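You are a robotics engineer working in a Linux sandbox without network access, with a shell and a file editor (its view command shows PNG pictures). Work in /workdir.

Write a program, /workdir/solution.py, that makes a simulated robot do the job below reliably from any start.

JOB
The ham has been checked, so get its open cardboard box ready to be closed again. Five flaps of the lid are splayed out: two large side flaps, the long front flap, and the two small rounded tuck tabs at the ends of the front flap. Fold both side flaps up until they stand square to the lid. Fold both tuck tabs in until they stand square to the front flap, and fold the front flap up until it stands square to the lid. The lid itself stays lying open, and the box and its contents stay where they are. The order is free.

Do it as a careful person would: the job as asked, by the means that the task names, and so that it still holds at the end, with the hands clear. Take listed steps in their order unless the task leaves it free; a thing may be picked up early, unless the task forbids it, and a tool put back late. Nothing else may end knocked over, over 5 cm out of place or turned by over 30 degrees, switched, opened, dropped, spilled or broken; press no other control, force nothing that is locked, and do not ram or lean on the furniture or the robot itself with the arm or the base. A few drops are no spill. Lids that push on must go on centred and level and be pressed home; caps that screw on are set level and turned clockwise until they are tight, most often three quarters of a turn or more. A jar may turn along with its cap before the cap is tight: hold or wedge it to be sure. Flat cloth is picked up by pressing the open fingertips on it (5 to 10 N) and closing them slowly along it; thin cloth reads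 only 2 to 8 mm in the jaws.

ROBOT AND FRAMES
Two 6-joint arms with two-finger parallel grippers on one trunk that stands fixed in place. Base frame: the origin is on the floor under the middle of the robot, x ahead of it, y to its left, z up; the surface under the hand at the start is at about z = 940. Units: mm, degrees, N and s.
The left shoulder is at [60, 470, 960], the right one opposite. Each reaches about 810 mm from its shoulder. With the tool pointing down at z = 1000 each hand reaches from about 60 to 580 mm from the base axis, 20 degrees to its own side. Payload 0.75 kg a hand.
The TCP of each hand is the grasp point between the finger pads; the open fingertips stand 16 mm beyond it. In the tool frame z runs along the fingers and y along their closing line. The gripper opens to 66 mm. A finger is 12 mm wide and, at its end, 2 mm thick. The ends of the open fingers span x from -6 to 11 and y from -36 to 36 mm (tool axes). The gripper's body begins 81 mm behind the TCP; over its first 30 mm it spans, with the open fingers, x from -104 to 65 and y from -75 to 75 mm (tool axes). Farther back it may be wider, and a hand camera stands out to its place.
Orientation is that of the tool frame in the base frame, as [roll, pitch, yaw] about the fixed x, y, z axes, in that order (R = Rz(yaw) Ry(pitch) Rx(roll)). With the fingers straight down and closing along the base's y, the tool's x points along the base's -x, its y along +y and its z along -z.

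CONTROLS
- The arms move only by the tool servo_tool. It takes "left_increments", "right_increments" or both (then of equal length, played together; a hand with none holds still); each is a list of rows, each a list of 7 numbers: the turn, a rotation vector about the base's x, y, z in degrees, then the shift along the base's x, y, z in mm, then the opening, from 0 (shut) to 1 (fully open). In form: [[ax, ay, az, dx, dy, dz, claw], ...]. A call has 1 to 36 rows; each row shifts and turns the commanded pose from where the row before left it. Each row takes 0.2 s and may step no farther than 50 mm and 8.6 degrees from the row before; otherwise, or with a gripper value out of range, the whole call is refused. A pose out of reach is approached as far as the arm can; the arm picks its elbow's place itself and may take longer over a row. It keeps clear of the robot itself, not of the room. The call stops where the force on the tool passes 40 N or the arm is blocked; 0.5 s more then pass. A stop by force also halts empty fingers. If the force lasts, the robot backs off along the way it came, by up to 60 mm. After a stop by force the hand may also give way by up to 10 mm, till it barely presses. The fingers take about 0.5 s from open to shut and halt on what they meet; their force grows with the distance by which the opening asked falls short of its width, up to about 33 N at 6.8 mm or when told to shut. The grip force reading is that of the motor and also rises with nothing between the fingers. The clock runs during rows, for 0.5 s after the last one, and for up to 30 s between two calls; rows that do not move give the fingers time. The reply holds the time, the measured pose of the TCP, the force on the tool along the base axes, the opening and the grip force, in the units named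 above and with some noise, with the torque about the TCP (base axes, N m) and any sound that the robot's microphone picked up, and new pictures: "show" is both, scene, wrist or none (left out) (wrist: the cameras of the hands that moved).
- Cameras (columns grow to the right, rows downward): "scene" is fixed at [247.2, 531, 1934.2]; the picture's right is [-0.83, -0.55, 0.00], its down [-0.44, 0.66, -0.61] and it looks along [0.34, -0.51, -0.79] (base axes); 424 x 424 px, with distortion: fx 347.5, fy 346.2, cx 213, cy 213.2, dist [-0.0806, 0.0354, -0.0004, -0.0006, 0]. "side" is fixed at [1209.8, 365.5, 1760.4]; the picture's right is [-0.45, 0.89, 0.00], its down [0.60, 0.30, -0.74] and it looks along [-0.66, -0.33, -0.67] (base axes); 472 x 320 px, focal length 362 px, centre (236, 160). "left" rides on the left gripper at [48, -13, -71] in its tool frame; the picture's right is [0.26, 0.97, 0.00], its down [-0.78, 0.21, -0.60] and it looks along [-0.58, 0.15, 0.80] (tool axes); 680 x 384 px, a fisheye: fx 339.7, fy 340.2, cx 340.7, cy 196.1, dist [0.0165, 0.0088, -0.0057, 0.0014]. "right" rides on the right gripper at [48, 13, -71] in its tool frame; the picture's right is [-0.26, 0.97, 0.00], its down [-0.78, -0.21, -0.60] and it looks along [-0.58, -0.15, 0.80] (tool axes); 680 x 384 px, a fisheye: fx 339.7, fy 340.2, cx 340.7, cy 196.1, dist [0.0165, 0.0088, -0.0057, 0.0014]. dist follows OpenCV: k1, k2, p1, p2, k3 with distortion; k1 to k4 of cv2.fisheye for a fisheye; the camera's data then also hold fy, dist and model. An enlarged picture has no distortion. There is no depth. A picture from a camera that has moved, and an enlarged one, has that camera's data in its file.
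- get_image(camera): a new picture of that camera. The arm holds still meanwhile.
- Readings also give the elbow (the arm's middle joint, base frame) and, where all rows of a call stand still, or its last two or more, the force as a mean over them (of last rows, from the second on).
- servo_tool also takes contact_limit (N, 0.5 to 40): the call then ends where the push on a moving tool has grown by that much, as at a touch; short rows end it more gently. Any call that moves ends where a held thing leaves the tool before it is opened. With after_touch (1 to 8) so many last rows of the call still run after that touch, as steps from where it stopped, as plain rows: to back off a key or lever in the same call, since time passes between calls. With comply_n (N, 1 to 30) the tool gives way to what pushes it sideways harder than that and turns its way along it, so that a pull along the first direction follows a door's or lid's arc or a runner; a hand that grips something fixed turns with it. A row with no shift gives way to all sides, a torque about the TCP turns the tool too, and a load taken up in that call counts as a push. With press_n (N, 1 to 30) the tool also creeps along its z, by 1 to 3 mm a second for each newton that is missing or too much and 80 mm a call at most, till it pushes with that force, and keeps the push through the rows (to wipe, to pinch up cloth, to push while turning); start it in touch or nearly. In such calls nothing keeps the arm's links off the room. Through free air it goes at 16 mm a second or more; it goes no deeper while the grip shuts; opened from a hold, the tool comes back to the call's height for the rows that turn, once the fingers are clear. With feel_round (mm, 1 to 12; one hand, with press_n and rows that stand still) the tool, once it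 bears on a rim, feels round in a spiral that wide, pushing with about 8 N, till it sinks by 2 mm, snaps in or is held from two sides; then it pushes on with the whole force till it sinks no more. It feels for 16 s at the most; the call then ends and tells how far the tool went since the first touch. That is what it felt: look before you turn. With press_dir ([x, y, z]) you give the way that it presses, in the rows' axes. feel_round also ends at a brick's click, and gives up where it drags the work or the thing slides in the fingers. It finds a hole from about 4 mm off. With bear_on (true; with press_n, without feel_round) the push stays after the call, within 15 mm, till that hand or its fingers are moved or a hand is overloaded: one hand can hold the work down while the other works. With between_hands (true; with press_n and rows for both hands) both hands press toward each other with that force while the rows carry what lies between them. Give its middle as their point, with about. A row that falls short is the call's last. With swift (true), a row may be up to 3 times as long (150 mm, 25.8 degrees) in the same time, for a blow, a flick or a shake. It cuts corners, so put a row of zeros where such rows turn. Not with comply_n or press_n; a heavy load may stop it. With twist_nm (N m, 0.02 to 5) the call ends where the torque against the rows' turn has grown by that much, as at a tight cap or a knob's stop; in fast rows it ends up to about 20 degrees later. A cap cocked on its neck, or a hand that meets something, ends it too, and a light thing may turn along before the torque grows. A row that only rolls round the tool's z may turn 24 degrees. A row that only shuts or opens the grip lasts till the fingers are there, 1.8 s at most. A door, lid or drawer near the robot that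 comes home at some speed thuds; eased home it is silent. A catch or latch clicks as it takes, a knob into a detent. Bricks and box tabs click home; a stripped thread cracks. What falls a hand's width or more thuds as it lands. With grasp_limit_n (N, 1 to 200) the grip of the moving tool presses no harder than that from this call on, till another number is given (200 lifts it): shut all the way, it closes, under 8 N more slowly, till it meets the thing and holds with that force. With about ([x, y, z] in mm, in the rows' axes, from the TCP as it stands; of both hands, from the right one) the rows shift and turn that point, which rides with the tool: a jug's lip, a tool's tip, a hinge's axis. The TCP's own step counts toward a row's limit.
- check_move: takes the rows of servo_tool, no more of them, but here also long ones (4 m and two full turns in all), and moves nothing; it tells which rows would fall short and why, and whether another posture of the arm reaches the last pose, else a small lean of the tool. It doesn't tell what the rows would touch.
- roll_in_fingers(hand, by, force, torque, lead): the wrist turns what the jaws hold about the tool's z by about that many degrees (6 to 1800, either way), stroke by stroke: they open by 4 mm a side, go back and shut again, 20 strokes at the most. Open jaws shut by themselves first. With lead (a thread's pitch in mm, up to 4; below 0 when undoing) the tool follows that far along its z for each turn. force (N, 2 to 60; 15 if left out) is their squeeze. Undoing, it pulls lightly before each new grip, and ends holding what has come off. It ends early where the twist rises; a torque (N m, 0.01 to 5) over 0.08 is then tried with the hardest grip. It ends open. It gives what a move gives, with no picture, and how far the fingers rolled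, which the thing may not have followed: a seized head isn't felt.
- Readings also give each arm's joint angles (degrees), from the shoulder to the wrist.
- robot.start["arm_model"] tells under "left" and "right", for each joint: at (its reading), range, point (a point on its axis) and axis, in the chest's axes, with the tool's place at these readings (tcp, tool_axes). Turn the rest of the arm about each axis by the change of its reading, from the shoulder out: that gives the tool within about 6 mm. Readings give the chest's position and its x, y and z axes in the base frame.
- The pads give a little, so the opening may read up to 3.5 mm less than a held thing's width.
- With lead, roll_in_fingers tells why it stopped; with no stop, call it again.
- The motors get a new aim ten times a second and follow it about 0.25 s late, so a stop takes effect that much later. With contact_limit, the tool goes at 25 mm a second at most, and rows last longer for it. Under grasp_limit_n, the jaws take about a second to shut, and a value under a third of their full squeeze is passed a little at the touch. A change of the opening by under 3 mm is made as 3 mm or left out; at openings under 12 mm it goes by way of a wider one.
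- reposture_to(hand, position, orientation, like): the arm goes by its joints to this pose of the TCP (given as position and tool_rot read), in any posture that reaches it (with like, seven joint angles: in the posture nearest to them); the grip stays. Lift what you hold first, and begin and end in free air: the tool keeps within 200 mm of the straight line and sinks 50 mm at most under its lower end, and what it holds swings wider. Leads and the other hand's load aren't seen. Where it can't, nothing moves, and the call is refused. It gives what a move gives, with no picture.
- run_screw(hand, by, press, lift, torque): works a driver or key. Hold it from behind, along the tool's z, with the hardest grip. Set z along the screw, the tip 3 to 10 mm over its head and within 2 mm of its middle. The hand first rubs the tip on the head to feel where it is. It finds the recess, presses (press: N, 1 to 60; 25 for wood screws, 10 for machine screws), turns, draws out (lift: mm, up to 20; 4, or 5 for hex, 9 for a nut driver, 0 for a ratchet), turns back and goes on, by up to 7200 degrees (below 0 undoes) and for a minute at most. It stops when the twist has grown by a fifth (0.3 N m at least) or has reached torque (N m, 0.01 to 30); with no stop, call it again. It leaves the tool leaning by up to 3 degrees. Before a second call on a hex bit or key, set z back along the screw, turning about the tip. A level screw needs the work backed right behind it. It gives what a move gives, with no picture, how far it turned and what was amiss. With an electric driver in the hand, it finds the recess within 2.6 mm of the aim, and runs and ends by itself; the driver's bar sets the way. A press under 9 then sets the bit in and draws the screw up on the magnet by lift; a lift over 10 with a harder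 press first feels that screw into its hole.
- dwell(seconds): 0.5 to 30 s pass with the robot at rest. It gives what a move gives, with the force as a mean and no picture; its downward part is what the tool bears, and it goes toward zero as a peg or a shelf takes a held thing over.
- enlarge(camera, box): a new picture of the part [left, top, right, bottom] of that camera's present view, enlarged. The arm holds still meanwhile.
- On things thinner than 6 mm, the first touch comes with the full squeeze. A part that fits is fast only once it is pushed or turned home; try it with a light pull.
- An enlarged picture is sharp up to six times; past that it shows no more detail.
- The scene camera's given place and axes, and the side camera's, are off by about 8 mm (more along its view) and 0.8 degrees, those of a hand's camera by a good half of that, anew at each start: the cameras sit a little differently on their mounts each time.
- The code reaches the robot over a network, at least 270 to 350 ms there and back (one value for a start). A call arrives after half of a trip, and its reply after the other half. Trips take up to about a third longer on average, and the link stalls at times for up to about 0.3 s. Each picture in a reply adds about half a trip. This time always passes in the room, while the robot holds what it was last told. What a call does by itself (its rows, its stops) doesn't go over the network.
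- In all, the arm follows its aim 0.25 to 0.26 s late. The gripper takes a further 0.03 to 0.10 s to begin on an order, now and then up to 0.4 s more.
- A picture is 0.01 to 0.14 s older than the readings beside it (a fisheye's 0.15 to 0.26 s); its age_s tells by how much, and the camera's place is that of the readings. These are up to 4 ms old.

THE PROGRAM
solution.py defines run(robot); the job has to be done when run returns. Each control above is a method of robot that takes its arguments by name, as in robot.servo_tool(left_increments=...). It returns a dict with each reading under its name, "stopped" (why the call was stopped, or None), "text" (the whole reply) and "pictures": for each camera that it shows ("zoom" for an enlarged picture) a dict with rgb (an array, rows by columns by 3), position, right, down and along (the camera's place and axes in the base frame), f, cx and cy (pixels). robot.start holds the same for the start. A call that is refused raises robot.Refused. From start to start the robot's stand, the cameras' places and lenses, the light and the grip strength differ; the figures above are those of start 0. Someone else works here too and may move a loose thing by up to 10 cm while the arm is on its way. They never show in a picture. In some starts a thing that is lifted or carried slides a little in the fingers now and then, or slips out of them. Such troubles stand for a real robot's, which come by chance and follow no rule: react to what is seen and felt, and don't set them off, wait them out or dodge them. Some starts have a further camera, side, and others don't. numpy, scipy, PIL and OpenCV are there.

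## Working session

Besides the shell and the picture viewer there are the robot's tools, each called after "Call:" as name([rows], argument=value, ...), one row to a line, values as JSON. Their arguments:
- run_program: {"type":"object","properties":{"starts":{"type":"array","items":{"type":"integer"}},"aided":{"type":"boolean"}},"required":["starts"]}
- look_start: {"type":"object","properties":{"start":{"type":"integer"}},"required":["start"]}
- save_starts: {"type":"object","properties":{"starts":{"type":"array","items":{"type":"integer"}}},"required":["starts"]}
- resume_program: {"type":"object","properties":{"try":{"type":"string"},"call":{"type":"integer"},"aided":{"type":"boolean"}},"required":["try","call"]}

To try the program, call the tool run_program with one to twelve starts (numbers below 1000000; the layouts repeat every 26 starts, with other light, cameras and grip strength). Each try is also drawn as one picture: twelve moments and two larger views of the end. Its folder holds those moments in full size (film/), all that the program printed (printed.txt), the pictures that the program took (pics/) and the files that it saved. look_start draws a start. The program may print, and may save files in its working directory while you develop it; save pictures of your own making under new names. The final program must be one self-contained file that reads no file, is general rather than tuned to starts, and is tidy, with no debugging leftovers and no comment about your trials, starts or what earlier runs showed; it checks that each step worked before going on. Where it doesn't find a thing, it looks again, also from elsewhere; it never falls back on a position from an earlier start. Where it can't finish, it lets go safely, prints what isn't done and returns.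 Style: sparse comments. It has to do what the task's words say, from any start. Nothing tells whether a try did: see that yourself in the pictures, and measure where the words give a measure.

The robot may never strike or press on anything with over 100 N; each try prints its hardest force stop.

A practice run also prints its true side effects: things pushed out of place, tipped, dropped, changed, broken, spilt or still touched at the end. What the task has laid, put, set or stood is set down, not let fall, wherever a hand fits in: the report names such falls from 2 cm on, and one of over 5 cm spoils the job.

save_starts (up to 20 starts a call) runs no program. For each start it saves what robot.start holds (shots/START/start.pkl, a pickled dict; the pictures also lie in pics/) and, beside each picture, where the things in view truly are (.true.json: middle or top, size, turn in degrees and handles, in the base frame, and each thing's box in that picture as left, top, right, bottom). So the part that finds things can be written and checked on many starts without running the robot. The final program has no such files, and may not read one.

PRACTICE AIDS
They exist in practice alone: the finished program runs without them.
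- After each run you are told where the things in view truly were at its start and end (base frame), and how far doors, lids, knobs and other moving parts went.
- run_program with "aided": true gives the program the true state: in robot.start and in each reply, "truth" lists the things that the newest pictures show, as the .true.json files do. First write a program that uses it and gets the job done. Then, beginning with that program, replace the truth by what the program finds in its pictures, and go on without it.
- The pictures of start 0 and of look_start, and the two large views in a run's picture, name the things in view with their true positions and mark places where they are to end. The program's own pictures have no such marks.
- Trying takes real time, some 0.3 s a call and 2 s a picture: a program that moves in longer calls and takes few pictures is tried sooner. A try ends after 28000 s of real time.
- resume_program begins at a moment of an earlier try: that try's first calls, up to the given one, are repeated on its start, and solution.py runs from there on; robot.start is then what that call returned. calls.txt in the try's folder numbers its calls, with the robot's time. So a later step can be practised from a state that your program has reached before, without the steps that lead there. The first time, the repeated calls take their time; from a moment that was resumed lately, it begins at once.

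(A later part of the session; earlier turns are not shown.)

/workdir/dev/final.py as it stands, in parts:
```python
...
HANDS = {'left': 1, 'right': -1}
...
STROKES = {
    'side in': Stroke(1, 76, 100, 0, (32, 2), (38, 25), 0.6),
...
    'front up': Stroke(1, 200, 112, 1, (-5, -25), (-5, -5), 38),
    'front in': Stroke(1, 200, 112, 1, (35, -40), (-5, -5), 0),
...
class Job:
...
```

Call:
run_program(starts=[339,340])

```text
start 339: the program ran to its end; ended at 410 s after 242 calls; force stops 0; side effects: none; picture: runs/023_start339/film.png
truly, at the start (base frame, mm): near side flap middle [762.0, 303.0, 1071.0], turned to 60.1 degrees (shut 0.0, open 80.0); far side flap middle [762.0, -403.0, 1071.0], turned to 60.1 degrees (shut 0.0, open 80.0); near tuck tab middle [561.0, 303.0, 1023.0], turned to 60.0 degrees (shut 0.0, open 80.0); far tuck tab middle [561.0, -403.0, 1023.0], turned to 60.0 degrees (shut 0.0, open 80.0); front flap middle [552.0, -50.0, 999.0], turned to 20.8 degrees (shut 90.0, open 21.0)
truly, at the end (base frame, mm): near side flap middle [753.0, 248.0, 1100.0], turned to -1.1 degrees (shut 0.0, open 80.0); far side flap middle [753.0, -347.0, 1100.0], turned to -2.0 degrees (shut 0.0, open 80.0); near tuck tab middle [647.0, 260.0, 1064.0], turned to 0.0 degrees (shut 0.0, open 80.0); far tuck tab middle [647.0, -360.0, 1064.0], turned to -1.0 degrees (shut 0.0, open 80.0); front flap middle [598.0, -50.0, 1057.0], turned to 89.7 degrees (shut 90.0, open 21.0)
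truly, parts that move: near side flap turns from 0 (shut) to 80 (open) degrees: 60.1 at the start, -9.7 to 60.1 on the way, -1.1 at the end; far side flap turns from 0 (shut) to 80 (open) degrees: 60.1 at the start, -9 to 60.2 on the way, -2 at the end; near tuck tab turns from 0 (shut) to 80 (open) degrees: 60 at the start, 0 to 60.4 on the way, 0 at the end; far tuck tab turns from 0 (shut) to 80 (open) degrees: 60 at the start, -1 to 60.4 on the way, -1 at the end; front flap turns from 90 (shut) to 21 (open) degrees: 20.8 at the start, 20.7 to 98.3 on the way, 89.7 at the end; box lid turns from 0 (shut) to 197 (open) degrees: 196.8 at the start, 194.5 to 197.1 on the way, 197 at the end
LOOK [16.8 60.4 60.1 59.7 59.3 69.8] f 0.86 d 0.38 m 8/8 
  side l >18.0;   side r >18.0; LOOK [15.4 20.2 18.8 59.9 59.7 70. ] f 0.86 d 0.32 m 8/8 
  lead 3.5 r 93   lead -0.1 r 99   side l >-8.0;   side r >-8.0; LOOK [ 15.  -10.   -8.7  60.1  59.9  70.2] f 0.91 d 0.31 m 8/8 
  lead -0.2 r 102   lead -1.2 r 102   side l >-3.3;   side r >-2.9; LOOK [15.  -1.4 -1.9 60.3 59.9 70.2] f 0.91 d 0.32 m 8/8 
  lead -2.7 r 109   lead -1.7 r 94   front r >38.0; LOOK [15.2 -1.3 -2.  60.5 60.4 42.7] f 0.89 d 0.25 m 8/8 
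  lead -0.8 r 83   front r >14.2; LOOK [15.9 -1.3 -2.  60.1 60.2 15.5] f 0.91 d 0.25 m 8/8 
  lead 4.0 r 89   front r >-8.0; LOOK [16.8 -1.5 -2.2 60.3 60.3 -8.6] f 0.91 d 0.29 m 8/8 
  lead 3.4 r 96   front r >-2.9; LOOK [16.8 -1.4 -2.1 60.3 60.4 -3.1] f 0.91 d 0.28 m 8/8 
  lead 0.4 r 112   front r >0.0; LOOK [16.9 -1.4 -2.  60.3 60.4 -0.2] f 0.91 d 0.27 m 8/8 
  lead 0.7 r 112   tab l >18.0;   tab r >18.0; LOOK [16.7 -1.4 -2.3 19.6 16.6 -0.1] f 0.91 d 0.25 m 8/8 
  lead 2.3 r 85   lead -1.0 r 84   tab l >1.2;   tab r >1.2; LOOK [16.7 -1.7 -2.1 -0.  -0.9 -0.1] f 0.84 d 0.26 m 8/8 
  lead 0.3 r 83   lead -4.1 r 85 All five flaps stand square and the lid lies open.

start 340: the program ran to its end; ended at 429 s after 239 calls; force stops 0; side effects: none; picture: runs/023_start340/film.png
truly, at the start (base frame, mm): near side flap middle [712.0, 353.0, 1071.0], turned to 60.1 degrees (shut 0.0, open 80.0); far side flap middle [712.0, -353.0, 1071.0], turned to 60.1 degrees (shut 0.0, open 80.0); near tuck tab middle [511.0, 353.0, 1023.0], turned to 60.0 degrees (shut 0.0, open 80.0); far tuck tab middle [511.0, -353.0, 1023.0], turned to 60.0 degrees (shut 0.0, open 80.0); front flap middle [502.0, 0.0, 999.0], turned to 20.8 degrees (shut 90.0, open 21.0)
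truly, at the end (base frame, mm): near side flap middle [704.0, 297.0, 1102.0], turned to -1.6 degrees (shut 0.0, open 80.0); far side flap middle [703.0, -297.0, 1102.0], turned to -1.5 degrees (shut 0.0, open 80.0); near tuck tab middle [598.0, 310.0, 1067.0], turned to -1.2 degrees (shut 0.0, open 80.0); far tuck tab middle [597.0, -311.0, 1067.0], turned to 0.8 degrees (shut 0.0, open 80.0); front flap middle [549.0, 0.0, 1060.0], turned to 90.4 degrees (shut 90.0, open 21.0)
truly, parts that move: near side flap turns from 0 (shut) to 80 (open) degrees: 60.1 at the start, -9 to 60.1 on the way, -1.6 at the end; far side flap turns from 0 (shut) to 80 (open) degrees: 60.1 at the start, -8.1 to 60.2 on the way, -1.5 at the end; near tuck tab turns from 0 (shut) to 80 (open) degrees: 60 at the start, -1.2 to 60.4 on the way, -1.2 at the end; far tuck tab turns from 0 (shut) to 80 (open) degrees: 60 at the start, 0.8 to 60.4 on the way, 0.8 at the end; front flap turns from 90 (shut) to 21 (open) degrees: 20.8 at the start, 20.7 to 97.6 on the way, 90.4 at the end; box lid turns from 0 (shut) to 197 (open) degrees: 196.8 at the start, 194.9 to 196.8 on the way, 196.5 at the end
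LOOK [16.7 60.5 60.1 60.  59.7 69.5] f 0.86 d 0.34 m 8/8 
  side l >18.0;   side r >18.0; LOOK [15.9 20.1 17.8 60.1 59.9 69.5] f 0.88 d 0.34 m 8/8 
  lead 2.4 r 96   lead -1.2 r 94   side l >-8.0;   side r >-8.0; LOOK [15.5 -9.4 -7.9 60.3 60.2 69.8] f 0.86 d 0.34 m 8/8 
  lead -0.5 r 103   lead -1.1 r 97   side l >-3.1;   side r >-2.6; LOOK [15.5 -2.  -1.4 60.4 60.1 69.8] f 0.87 d 0.34 m 8/8 
  lead -2.0 r 103   lead -2.5 r 102   front l >38.0; LOOK [14.8 -2.  -1.4 60.3 60.4 43.6] f 0.89 d 0.29 m 8/8 
  lead -3.9 r 83   front l >14.5; LOOK [15.2 -2.1 -1.5 60.1 60.6 13.7] f 0.88 d 0.28 m 8/8 
  lead 0.6 r 88   front l >-8.0; LOOK [16.2 -2.1 -1.6 60.3 60.5 -7.6] f 0.84 d 0.29 m 8/8 
  lead 1.7 r 99   front l >-2.5; LOOK [16.2 -2.  -1.6 60.4 60.6 -3.7] f 0.83 d 0.29 m 8/8 
  lead 2.9 r 111   front l >0.0; LOOK [16.2 -2.1 -1.5 60.2 60.6 -0.5] f 0.83 d 0.29 m 8/8 
  lead 3.6 r 112   tab l >18.0;   tab r >18.0; LOOK [16.2 -2.  -1.6 18.2 15.3 -0.5] f 0.83 d 0.26 m 8/8 
  lead 1.6 r 83   lead -3.7 r 84   tab l >1.2;   tab r >1.2; LOOK [16.1 -2.1 -1.6 -1.1  1.3 -0.5] f 0.83 d 0.27 m 8/8 
  lead -0.9 r 83   lead -4.1 r 84 All five flaps stand square and the lid lies open.
```

```bash
cd /workdir/dev && sed -n 345,395p final.py; cat noside.py; cat > x4.py <<'E'


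# exercise the recovery paths
for _n in ('front up', 'front in'):
    STROKES[_n] = STROKES[_n]._replace(slide=0)
_COUNT = {'look': 0, 'locate': 0}
_lk, _ov, _loc = Job.look, Job.overviews, Job.locate
def _look3(self):
    _COUNT['look'] += 1
    if _COUNT['look'] in (1, 3, 9):
        self.state = self.state + np.r_[{1: (-50, 80, 0, 0), 3: (-70, -60, 0, 0), 9: (-30, 25, 0, 0)}[_COUNT['look']], np.zeros(6)]
        print('DISPLACED')
    _lk(self)
def _ov2(self):
    for p in _ov(self):
        if _COUNT['locate'] % 2 == 0 and p.camera not in HANDS:
            continue
        print('locate with', p.camera, end='; ')
        yield p
def _loc2(self):
    _COUNT['locate'] += 1
    _loc(self)
    print('LOCATED', self.state)
_pl = Job.press_lid
def _pl2(self):
    print(' PRESS'); _pl(self)
Job.look, Job.overviews, Job.locate, Job.press_lid = _look3, _ov2, _loc2, _pl2
E
cat final.py shim.py x4.py > ../solution.py
```

```text
    step = min(1, span / 8)
    for span, step, blur in ((span, step, 3.5), (1.5 * step, step / 2, 2.0)):
        edges = Edges(picture, state)
        grid = np.arange(-span, span + 0.01, step)
        turns = np.stack(np.meshgrid(grid, grid, 0.7 * grid[::2]), -1).reshape(-1, 3) @ picture.axes
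        flow = np.array([picture.project(edges.point, d) - edges.px for d in np.eye(6)[:3]])
        score = edges.evidence(edges.px + np.tensordot(turns, flow, 1), blur) @ edges.length
        picture.fix = picture.fix + np.r_[turns[(score - 1e-3 * dot(turns, turns)).argmax()], 0, 0, 0]


def align(pictures, state):
    """Brings a roughly known place and roughly known cameras into agreement."""
    for picture in pictures:
        aim(picture, state, 13 if picture.camera in HANDS else 3)
    return Fit(pictures, state, np.r_[ROUGH, 1, [3] * 5], (10, 8, 6, 4, 3, 2, 1.5, 1))


def scan(pictures, state, index, values, panels):
    """The state with the one of these values that best suits the pictures."""
    def score(value):
        views = [Edges(picture, changed(state, index, value), panels) for picture in pictures]
        return sum((e.evidence(e.px, 2.0) - 0.25) @ e.length for e in views) - 0.05 * abs(value - state[index])
    return changed(state, index, max(values, key=score))


def track(pictures, state, place_spread):
    """Fits the card to the pictures, wherever its hinges have got to."""
    angles, fits = np.arange(-24, 100, 1.5), []
    state = scan(pictures, state, SLOPE, np.arange(-10, 24, 0.75), (*SIDES, LID))
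    for _ in range(2):
        state = scan(pictures, state, ANGLE + FRONT, angles, (*TABS, FRONT))
        for flap in SIDES + TABS:
            state = scan(pictures, state, ANGLE + flap, angles, (flap,))
        fits.append(Fit(pictures, state, np.r_[place_spread, 5, [10] * 5], (6, 4, 3, 2, 1.5, 1, 1)))
        state = fits[-1].state
    return max(fits, key=lambda fit: fit.found.sum())


# ---- Poses of the hands ----

class Arm:
    """An arm's readings, corrected by what its camera shows: joint offsets, a shift, and the camera's mount."""

    SPREAD = np.array([1, 1, 1, 1, 2, 2, 2] + [8] * 3 + [0.45] * 3 + [4.5] * 3)

    def __init__(self, hand, model):
        self.hand, self.model = hand, model
        self.error = np.zeros(len(self.SPREAD))

    def effects(self, readings, point):
        """The turn and the shift of a point on the hand for a unit of each error."""
_run3 = run
def run(robot):
    robot.start['pictures'].pop('side', None)
    print(list(robot.start['pictures']))
    _run3(robot)
```

Call:
run_program(starts=[365,366])

```text
start 365: the program ran to its end; ended at 469 s after 273 calls; force stops 0; side effects: none; picture: runs/024_start365/film.png
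truly, at the start (base frame, mm): near side flap middle [762.0, 303.0, 1071.0], turned to 60.1 degrees (shut 0.0, open 80.0); far side flap middle [762.0, -403.0, 1071.0], turned to 60.1 degrees (shut 0.0, open 80.0); near tuck tab middle [561.0, 303.0, 1023.0], turned to 60.0 degrees (shut 0.0, open 80.0); far tuck tab middle [561.0, -403.0, 1023.0], turned to 60.0 degrees (shut 0.0, open 80.0); front flap middle [552.0, -50.0, 999.0], turned to 20.8 degrees (shut 90.0, open 21.0)
truly, at the end (base frame, mm): near side flap middle [753.0, 250.0, 1099.0], turned to 0.9 degrees (shut 0.0, open 80.0); far side flap middle [753.0, -348.0, 1099.0], turned to -0.7 degrees (shut 0.0, open 80.0); near tuck tab middle [647.0, 260.0, 1063.0], turned to -0.5 degrees (shut 0.0, open 80.0); far tuck tab middle [647.0, -359.0, 1063.0], turned to -1.3 degrees (shut 0.0, open 80.0); front flap middle [598.0, -50.0, 1054.0], turned to 89.6 degrees (shut 90.0, open 21.0)
truly, parts that move: near side flap turns from 0 (shut) to 80 (open) degrees: 60.1 at the start, 0.9 to 60.1 on the way, 0.9 at the end; far side flap turns from 0 (shut) to 80 (open) degrees: 60.1 at the start, -0.7 to 60.2 on the way, -0.7 at the end; near tuck tab turns from 0 (shut) to 80 (open) degrees: 60 at the start, -0.5 to 60.4 on the way, -0.5 at the end; far tuck tab turns from 0 (shut) to 80 (open) degrees: 60 at the start, -1.3 to 60.4 on the way, -1.3 at the end; front flap turns from 90 (shut) to 21 (open) degrees: 20.8 at the start, 20.8 to 89.6 on the way, 89.6 at the end; box lid turns from 0 (shut) to 197 (open) degrees: 196.8 at the start, 190.4 to 197.6 on the way, 197.4 at the end
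locate with scene; LOCATED [ 917.2  -58.  1091.4   -0.3   16.2   60.1   59.    60.7   59.7   69.7]
DISPLACED
LOOK [15.8 60.3 60.9 59.3 60.2 69.3] f 0.64 d 0.46 m 5/8 
locate with left; LOCATED [ 902.9  -44.8 1089.4   -0.3   16.2   60.6   59.    60.1   59.7   70.2]
LOOK [16.8 60.7 60.3 60.  59.9 69.6] f 0.75 d 0.26 m 12/12 
  side l >18.0;   side r >18.0; LOOK [15.4 17.8 20.2 60.1 60.2 69.5] f 0.89 d 0.31 m 8/8 
  lead -0.9 r 94   lead 1.7 r 97   side l >0.6;   side r >0.6; DISPLACED
LOOK [-11.8  50.7  33.6  34.2  94.5  25.7] f 0.18 d 0.89 m 0/8 UNSURE
locate with scene; LOCATED [ 915.6  -52.3 1086.1   -0.3   14.9    0.2    0.5   60.5   60.    69.4]
LOOK [15.2  0.5 -0.7 60.3 60.3 69.9] f 0.91 d 0.23 m 12/12 
  lead -0.3 r 101   lead -0.2 r 93   front r >38.0; LOOK [11.2  0.6 -0.7 60.4 60.3 51. ] f 0.90 d 0.24 m 8/8 
  lead 4.0 r 104   front r >38.0; LOOK [11.1  0.1 -0.6 60.2 60.3 39.3] f 0.83 d 0.25 m 8/8 
  lead 6.7 r 111   front r >13.1; LOOK [10.4  0.2 -0.6 60.1 60.2 15.9] f 0.89 d 0.25 m 8/8 
  lead 3.8 r 108  PRESS
LOOK [17.6  0.1 -0.6 59.9 60.2 17.2] f 0.88 d 0.27 m 8/8 
  front r >0.0; LOOK [17.3  0.1 -0.5 60.2 60.1  0.2] f 0.90 d 0.27 m 8/8 
  lead 3.7 r 110   tab l >18.0;   tab r >18.0; DISPLACED
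LOOK [ 18.9 -13.3  39.  -25.2  22.6 -14.1] f 0.28 d 1.17 m 0/8 UNSURE
locate with left; locate with right; LOCATED [ 907.5  -48.6 1088.6   -0.3   17.2    0.1    0.    18.    19.5    0.7]
LOOK [17.3  0.1 -0.3 18.4 18.7  0.1] f 0.87 d 0.23 m 12/12 
  lead 0.8 r 85   lead 1.1 r 84   tab l >1.2;   tab r >1.2; LOOK [17.2 -0.1 -0.6 -0.3 -1.1  0.2] f 0.89 d 0.26 m 8/8 
  lead -2.1 r 83   lead -2.1 r 85 All five flaps stand square and the lid lies open.

start 366: the program ran to its end; ended at 438 s after 252 calls; force stops 0; side effects: none; picture: runs/024_start366/film.png
truly, at the start (base frame, mm): near side flap middle [712.0, 353.0, 1071.0], turned to 60.1 degrees (shut 0.0, open 80.0); far side flap middle [712.0, -353.0, 1071.0], turned to 60.1 degrees (shut 0.0, open 80.0); near tuck tab middle [511.0, 353.0, 1023.0], turned to 60.0 degrees (shut 0.0, open 80.0); far tuck tab middle [511.0, -353.0, 1023.0], turned to 60.0 degrees (shut 0.0, open 80.0); front flap middle [502.0, 0.0, 999.0], turned to 20.8 degrees (shut 90.0, open 21.0)
truly, at the end (base frame, mm): near side flap middle [703.0, 298.0, 1100.0], turned to -0.6 degrees (shut 0.0, open 80.0); far side flap middle [703.0, -299.0, 1100.0], turned to 0.3 degrees (shut 0.0, open 80.0); near tuck tab middle [597.0, 310.0, 1064.0], turned to -1.0 degrees (shut 0.0, open 80.0); far tuck tab middle [597.0, -311.0, 1064.0], turned to 0.4 degrees (shut 0.0, open 80.0); front flap middle [548.0, 0.0, 1056.0], turned to 89.6 degrees (shut 90.0, open 21.0)
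truly, parts that move: near side flap turns from 0 (shut) to 80 (open) degrees: 60.1 at the start, -0.6 to 60.1 on the way, -0.6 at the end; far side flap turns from 0 (shut) to 80 (open) degrees: 60.1 at the start, 0.3 to 60.3 on the way, 0.3 at the end; near tuck tab turns from 0 (shut) to 80 (open) degrees: 60 at the start, -1 to 60.3 on the way, -1 at the end; far tuck tab turns from 0 (shut) to 80 (open) degrees: 60 at the start, 0.4 to 60.3 on the way, 0.4 at the end; front flap turns from 90 (shut) to 21 (open) degrees: 20.8 at the start, 20.8 to 89.6 on the way, 89.6 at the end; box lid turns from 0 (shut) to 197 (open) degrees: 196.8 at the start, 190.6 to 197.5 on the way, 197.1 at the end
locate with scene; LOCATED [ 878.7   10.3 1080.6   -0.1   17.2   58.7   59.2   60.3   59.4   69.8]
DISPLACED
LOOK [16.6 82.2 61.8 61.3 59.7 70.5] f 0.35 d 0.63 m 1/8 UNSURE
locate with left; LOCATED [ 888.2   29.4 1083.7    3.2   16.6   60.8   59.2   60.1   59.4   70. ]
LOOK [17.2 60.4 59.9 60.  59.4 69.4] f 0.84 d 0.28 m 11/12 
  side l >18.0;   side r >18.0; LOOK [16.3 18.8 18.8 60.1 59.6 69.6] f 0.88 d 0.37 m 8/8 
  lead 0.4 r 95   lead -0.1 r 95   side l >0.6;   side r >0.6; DISPLACED
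LOOK [-10.    6.8  36.1  17.2  65.1  48.8] f 0.18 d 0.93 m 0/8 UNSURE
locate with scene; LOCATED [ 876.1    2.8 1087.2    0.4   15.5   -0.9    0.7   60.7   59.4   70.3]
LOOK [16.3 -1.1  0.7 60.3 59.9 69.8] f 0.90 d 0.28 m 12/12 
  lead -1.3 r 90   lead -0.2 r 90   front l >38.0; LOOK [11.5 -0.9  0.7 60.3 60.1 49.8] f 0.89 d 0.28 m 8/8 
  lead 2.2 r 103   front l >16.6; LOOK [11.1 -1.   0.8 60.1 60.1 17.5] f 0.90 d 0.25 m 8/8 
  lead 0.0 r 109  PRESS
LOOK [18.1 -1.1  0.7 59.9 60.4 18.4] f 0.89 d 0.31 m 8/8 
  front l >0.0; LOOK [17.6 -0.9  0.8 60.1 60.4 -0.1] f 0.89 d 0.29 m 8/8 
  lead -1.2 r 110   tab l >18.0;   tab r >18.0; LOOK [17.6 -0.6  0.8 16.7 14.7 -0.1] f 0.88 d 0.28 m 8/8 
  lead -0.6 r 83   lead -3.9 r 83   tab l >1.2;   tab r >1.2; DISPLACED
LOOK [ 21.7 -12.3  12.9 -21.9  14.2 -18.1] f 0.27 d 0.95 m 0/8 UNSURE
locate with left; LOCATED [ 872.1    2.7 1089.5    0.8   17.6   -0.4    0.8    0.1    1.2   -0.1]
LOOK [17.5 -1.1  1.  -1.   0.8 -0. ] f 0.87 d 0.24 m 12/12 
  lead -2.8 r 83   lead -3.7 r 84 All five flaps stand square and the lid lies open.
```

```bash
cd /workdir && cp dev/final.py solution.py && awk 'length>120' solution.py; python3 -m pyflakes solution.py 2>&1 | head; wc -l solution.py; grep -n "open(\|pickle\|print(\|truth" solution.py; sed -n 1,56p solution.py; sed -n 408,440p solution.py; sed -n 486,552p solution.py
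```

```text
python3.13: No module named pyflakes
710 solution.py
706:        print('All five flaps stand square and the lid lies open.')
709:        print(f'Not done: {why}. Still to fold: {", ".join(left) or "nothing"}.')
"""Folds the five flaps of an open cardboard box's lid square by pushing each round its crease with a fingertip.

A model of the lid is fitted to the edges in the pictures before and after every push.
"""
from collections import namedtuple
from itertools import product

import cv2
import numpy as np
from scipy.spatial.transform import Rotation

HANDS = {'left': 1, 'right': -1}
PANELS = ['left side flap', 'right side flap', 'left tuck tab', 'right tuck tab', 'front flap', 'lid']
KINDS = ['side', 'side', 'tab', 'tab', 'front', 'lid']
SIDES, TABS, FRONT, LID = (0, 1), (2, 3), 4, 5

# The card's state: the middle of the lid's hinge, the box's yaw, the lid's slope, the five flaps' angles.
# A flap's angle is 0 where it stands square and positive where it splays out.
PLACE, SLOPE, ANGLE = slice(0, 4), 4, 5
SPLAYED = np.array([0, 0, 1085, 0, 16.8, 60, 60, 60, 60, 69])
ROUGH, KNOWN = (30, 30, 10, 5), (1, 1, 1, 0.1)  # spreads of the place
THICKNESS, LID_DEPTH, SIDE_CREASE, TAB_CREASE = 3.0, 312.3, 299.0, 310.5
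INSETS = np.array([0, 0, 0, 0, 1.2, 0.5])  # of each panel's middle plane from its crease
OUTLINES = {  # along and across the crease
    'side': np.array([(12, 0), (42, 119.5), (54, 127.4), (275.5, 127.5), (283.4, 121.3), (303.6, 0)]),
    'tab': np.array([(8, 0), (9, 109), (15.7, 115.2), (35, 111.6), (56.2, 104.4), (74, 94.6),
                     (90.3, 82), (105, 66), (117.5, 45.8), (125, 24), (127.6, 0)]),
    'front': np.array([(-310, 0), (-310, 131.3), (310, 131.3), (310, 0)]),
    'lid': np.array([(0, -300), (0, 300), (311.7, 300), (311.7, -300)]),
}

# A stroke folds in (way 1) or out (-1), with the fingertip at a station along the crease and a radius from it.
# It slides toward the crease by so many mm a degree, which keeps the lid down under the rising front flap.
# The fingers' lean and skew are given for the flap square and splayed.
Stroke = namedtuple('Stroke', 'way station radius slide lean skew target')
STROKES = {
    'side in': Stroke(1, 76, 100, 0, (32, 2), (38, 25), 0.6),
    'side out': Stroke(-1, 80, 108, 0, (0, 0), (40, 40), 0),
    'tab in': Stroke(1, 52, 84, 0, (120, 78), (-38, -38), 1.2),
    'front up': Stroke(1, 200, 112, 1, (-5, -25), (-5, -5), 38),
    'front in': Stroke(1, 200, 112, 1, (35, -40), (-5, -5), 0),
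    'front out': Stroke(-1, 220, 110, 0, (-22, -22), (-15, -15), 0),
}
# The left hand's place from the middle of the front crease, and its z and x axes; the right hand mirrors it.
HOVER = ((-75, 385, 210), (0.5, -0.22, -0.84), (-0.1, 1, 0))
USUAL_VIEWS = [((-120, 310, 205), (0.52, -0.15, -0.84), (-1, 0.5, 0)), HOVER]
OTHER_VIEWS = [((-170, 400, 215), (0.6, -0.3, -0.74), (-0.6, 1, 0)),
               ((-40, 480, 190), (0.4, -0.45, -0.8), (0.2, 1, 0))]
SURVEY = ((330, 420, 1270), (0.2, -0.15, -0.95), (-1, 0.6, 0))  # from the base's origin
SHOULDER, WRIST, REACH = np.array([60, 470, 960]), 200, 530
ELBOW, STRETCHED = 3, 30  # the elbow's place among the joint angles, and its least useful bend

SHORT, OVER, LID_LIFT = 2.2, -3.0, 2.5  # degrees from which a flap or the lid is worked on again
TOLERANCE = 5.0
STILL = [0, 0, 0, 0, 0, 0, 1]

        tcp, tool = tool_pose(readings, self.hand)
        fix = self.effects(readings, tcp)[:, :-6] @ self.error[:-6]
        return tcp + fix[3:], rotation(fix[:3]) @ tool

    def camera_fix(self, data, readings):
        return self.effects(readings, data['position']) @ self.error

    def calibrate(self, pictures):
        weights = np.tile(np.repeat([1 / 0.3, 1 / 2.0], 3), len(pictures))
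        a = np.vstack([self.effects(p.readings, p.data['position']) for p in pictures]) * weights[:, None]
        b = np.concatenate([p.fix for p in pictures]) * weights
        self.error = np.linalg.solve(a.T @ a + np.diag(self.SPREAD ** -2.0), a.T @ b)


def leg(start, end, step):
    """Rows from pose to pose. The fingers swing the short way while the hand rolls, which spares the arm's reach."""
    (a, tool_a), (b, tool_b) = start, end
    z_a, z_b = tool_a[:, 2], tool_b[:, 2]
    swing = unit(np.cross(z_a, z_b)) * np.degrees(np.arccos(np.clip(z_a @ z_b, -1, 1)))
    roll = z_a * (turn_between(rotation(swing) @ tool_a, tool_b) @ z_b)
    count = int(max(np.linalg.norm(b - a) / step, np.linalg.norm(swing + roll) / 7)) + 1
    tools = [rotation(swing * t) @ rotation(roll * t) @ tool_a for t in np.linspace(0, 1, count + 1)]
    return [np.r_[turn_between(p, q), (b - a) / count].tolist() + [1] for p, q in zip(tools, tools[1:])]


def shoulder_to_wrist(hand, tcp, z):
    return tcp - WRIST * z - SHOULDER * (1, HANDS[hand], 1)


def view_pose(view, hand, origin=0, yaw=0):
    offset, z, x = np.array(view) * (1, HANDS[hand], 1) @ rotation((0, 0, yaw)).T
    z = unit(z)
    y = unit(np.cross(z, x))
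def press_pose(state, hand, height):
    """The sides of the open fingers lie across the front flap's top edge, or this high above it."""
    u, _, n = lid_frame(state)[1]
    crease, along, across, _ = panel_frames(state)[FRONT]
    s, c = np.sin(np.radians(32)), np.cos(np.radians(32))
    z, x = u * c - n * s, -u * s - n * c
    edge = crease + along * HANDS[hand] * 200 + across * OUTLINES['front'][:, 1].max()
    return edge + height * n + 12 * z - 16 * x, np.column_stack([x, np.cross(z, x), z])


# ---- The job ----

class Job:
    def __init__(self, robot):
        self.robot, self.readings = robot, robot.start
        self.arms = {hand: Arm(hand, robot.start['arm_model'][hand]) for hand in HANDS}
        self.fixes = {camera: np.zeros(6) for camera in robot.start['pictures'] if camera not in HANDS}
        self.state, self.calibrated = SPLAYED, False
        self.rest_slope, self.front_hand, self.pushes = None, None, {}

    def pose(self, hand):
        return self.arms[hand].pose(self.readings)

    def view(self, view, hand):
        return view_pose(view, hand, lid_frame(self.state)[0], self.state[3])

    def move(self, paths, step, rest=0):
        """Takes each hand through its poses from where it is measured to be. False if it was stopped."""
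        rows = {hand: [row for ends in zip([self.pose(hand)] + path, path) for row in leg(*ends, step)]
                for hand, path in paths.items()}
        total = max(map(len, rows.values())) + rest
        rows = {hand + '_increments': r + [STILL] * (total - len(r)) for hand, r in rows.items()}
        for first in range(0, total, 36):
            self.readings = self.robot.servo_tool(**{name: r[first:first + 36] for name, r in rows.items()})
            if self.readings['stopped']:
                return False
        return True

    def near(self, hand, goal, slack):
        tcp, tool = self.pose(hand)
        return np.linalg.norm(tcp - goal[0]) < slack and np.linalg.norm(turn_between(tool, goal[1])) < 12

    def bend_elbow(self, hand):
        """A stretched arm reads its friction as a large force and stops; one quick step inward frees it."""
        if self.readings[hand + '_joint angles'][ELBOW] < STRETCHED:
            tcp, tool = self.pose(hand)
            self.move({hand: [(tcp - 45 * unit(shoulder_to_wrist(hand, tcp, tool[:, 2])), tool)]}, 50)

    def go(self, paths, step=35, slack=35, rest=0):
        """A move through free air, made up for if it falls short. False if a hand doesn't get there."""
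        for _ in range(3):
            for hand in paths:
                self.bend_elbow(hand)
            if self.move(paths, step, rest) and all(self.near(hand, path[-1], slack) for hand, path in paths.items()):
                return True
            paths = {hand: path[-1:] for hand, path in paths.items()}
        return False

    def creep(self, hand, point, goal, way):
        """Advances a point of the hand along the way, never backward, till it is level with the goal."""
        for _ in range(7):
            tcp, tool = self.pose(hand)
            gap = (goal - tcp - tool @ point) @ way
            if gap < 0.6 or not self.move({hand: [(tcp + way * min(0.9 * gap, 10), tool)]}, 3, rest=1):
                break

    def withdraw(self, hand, shifts):
```

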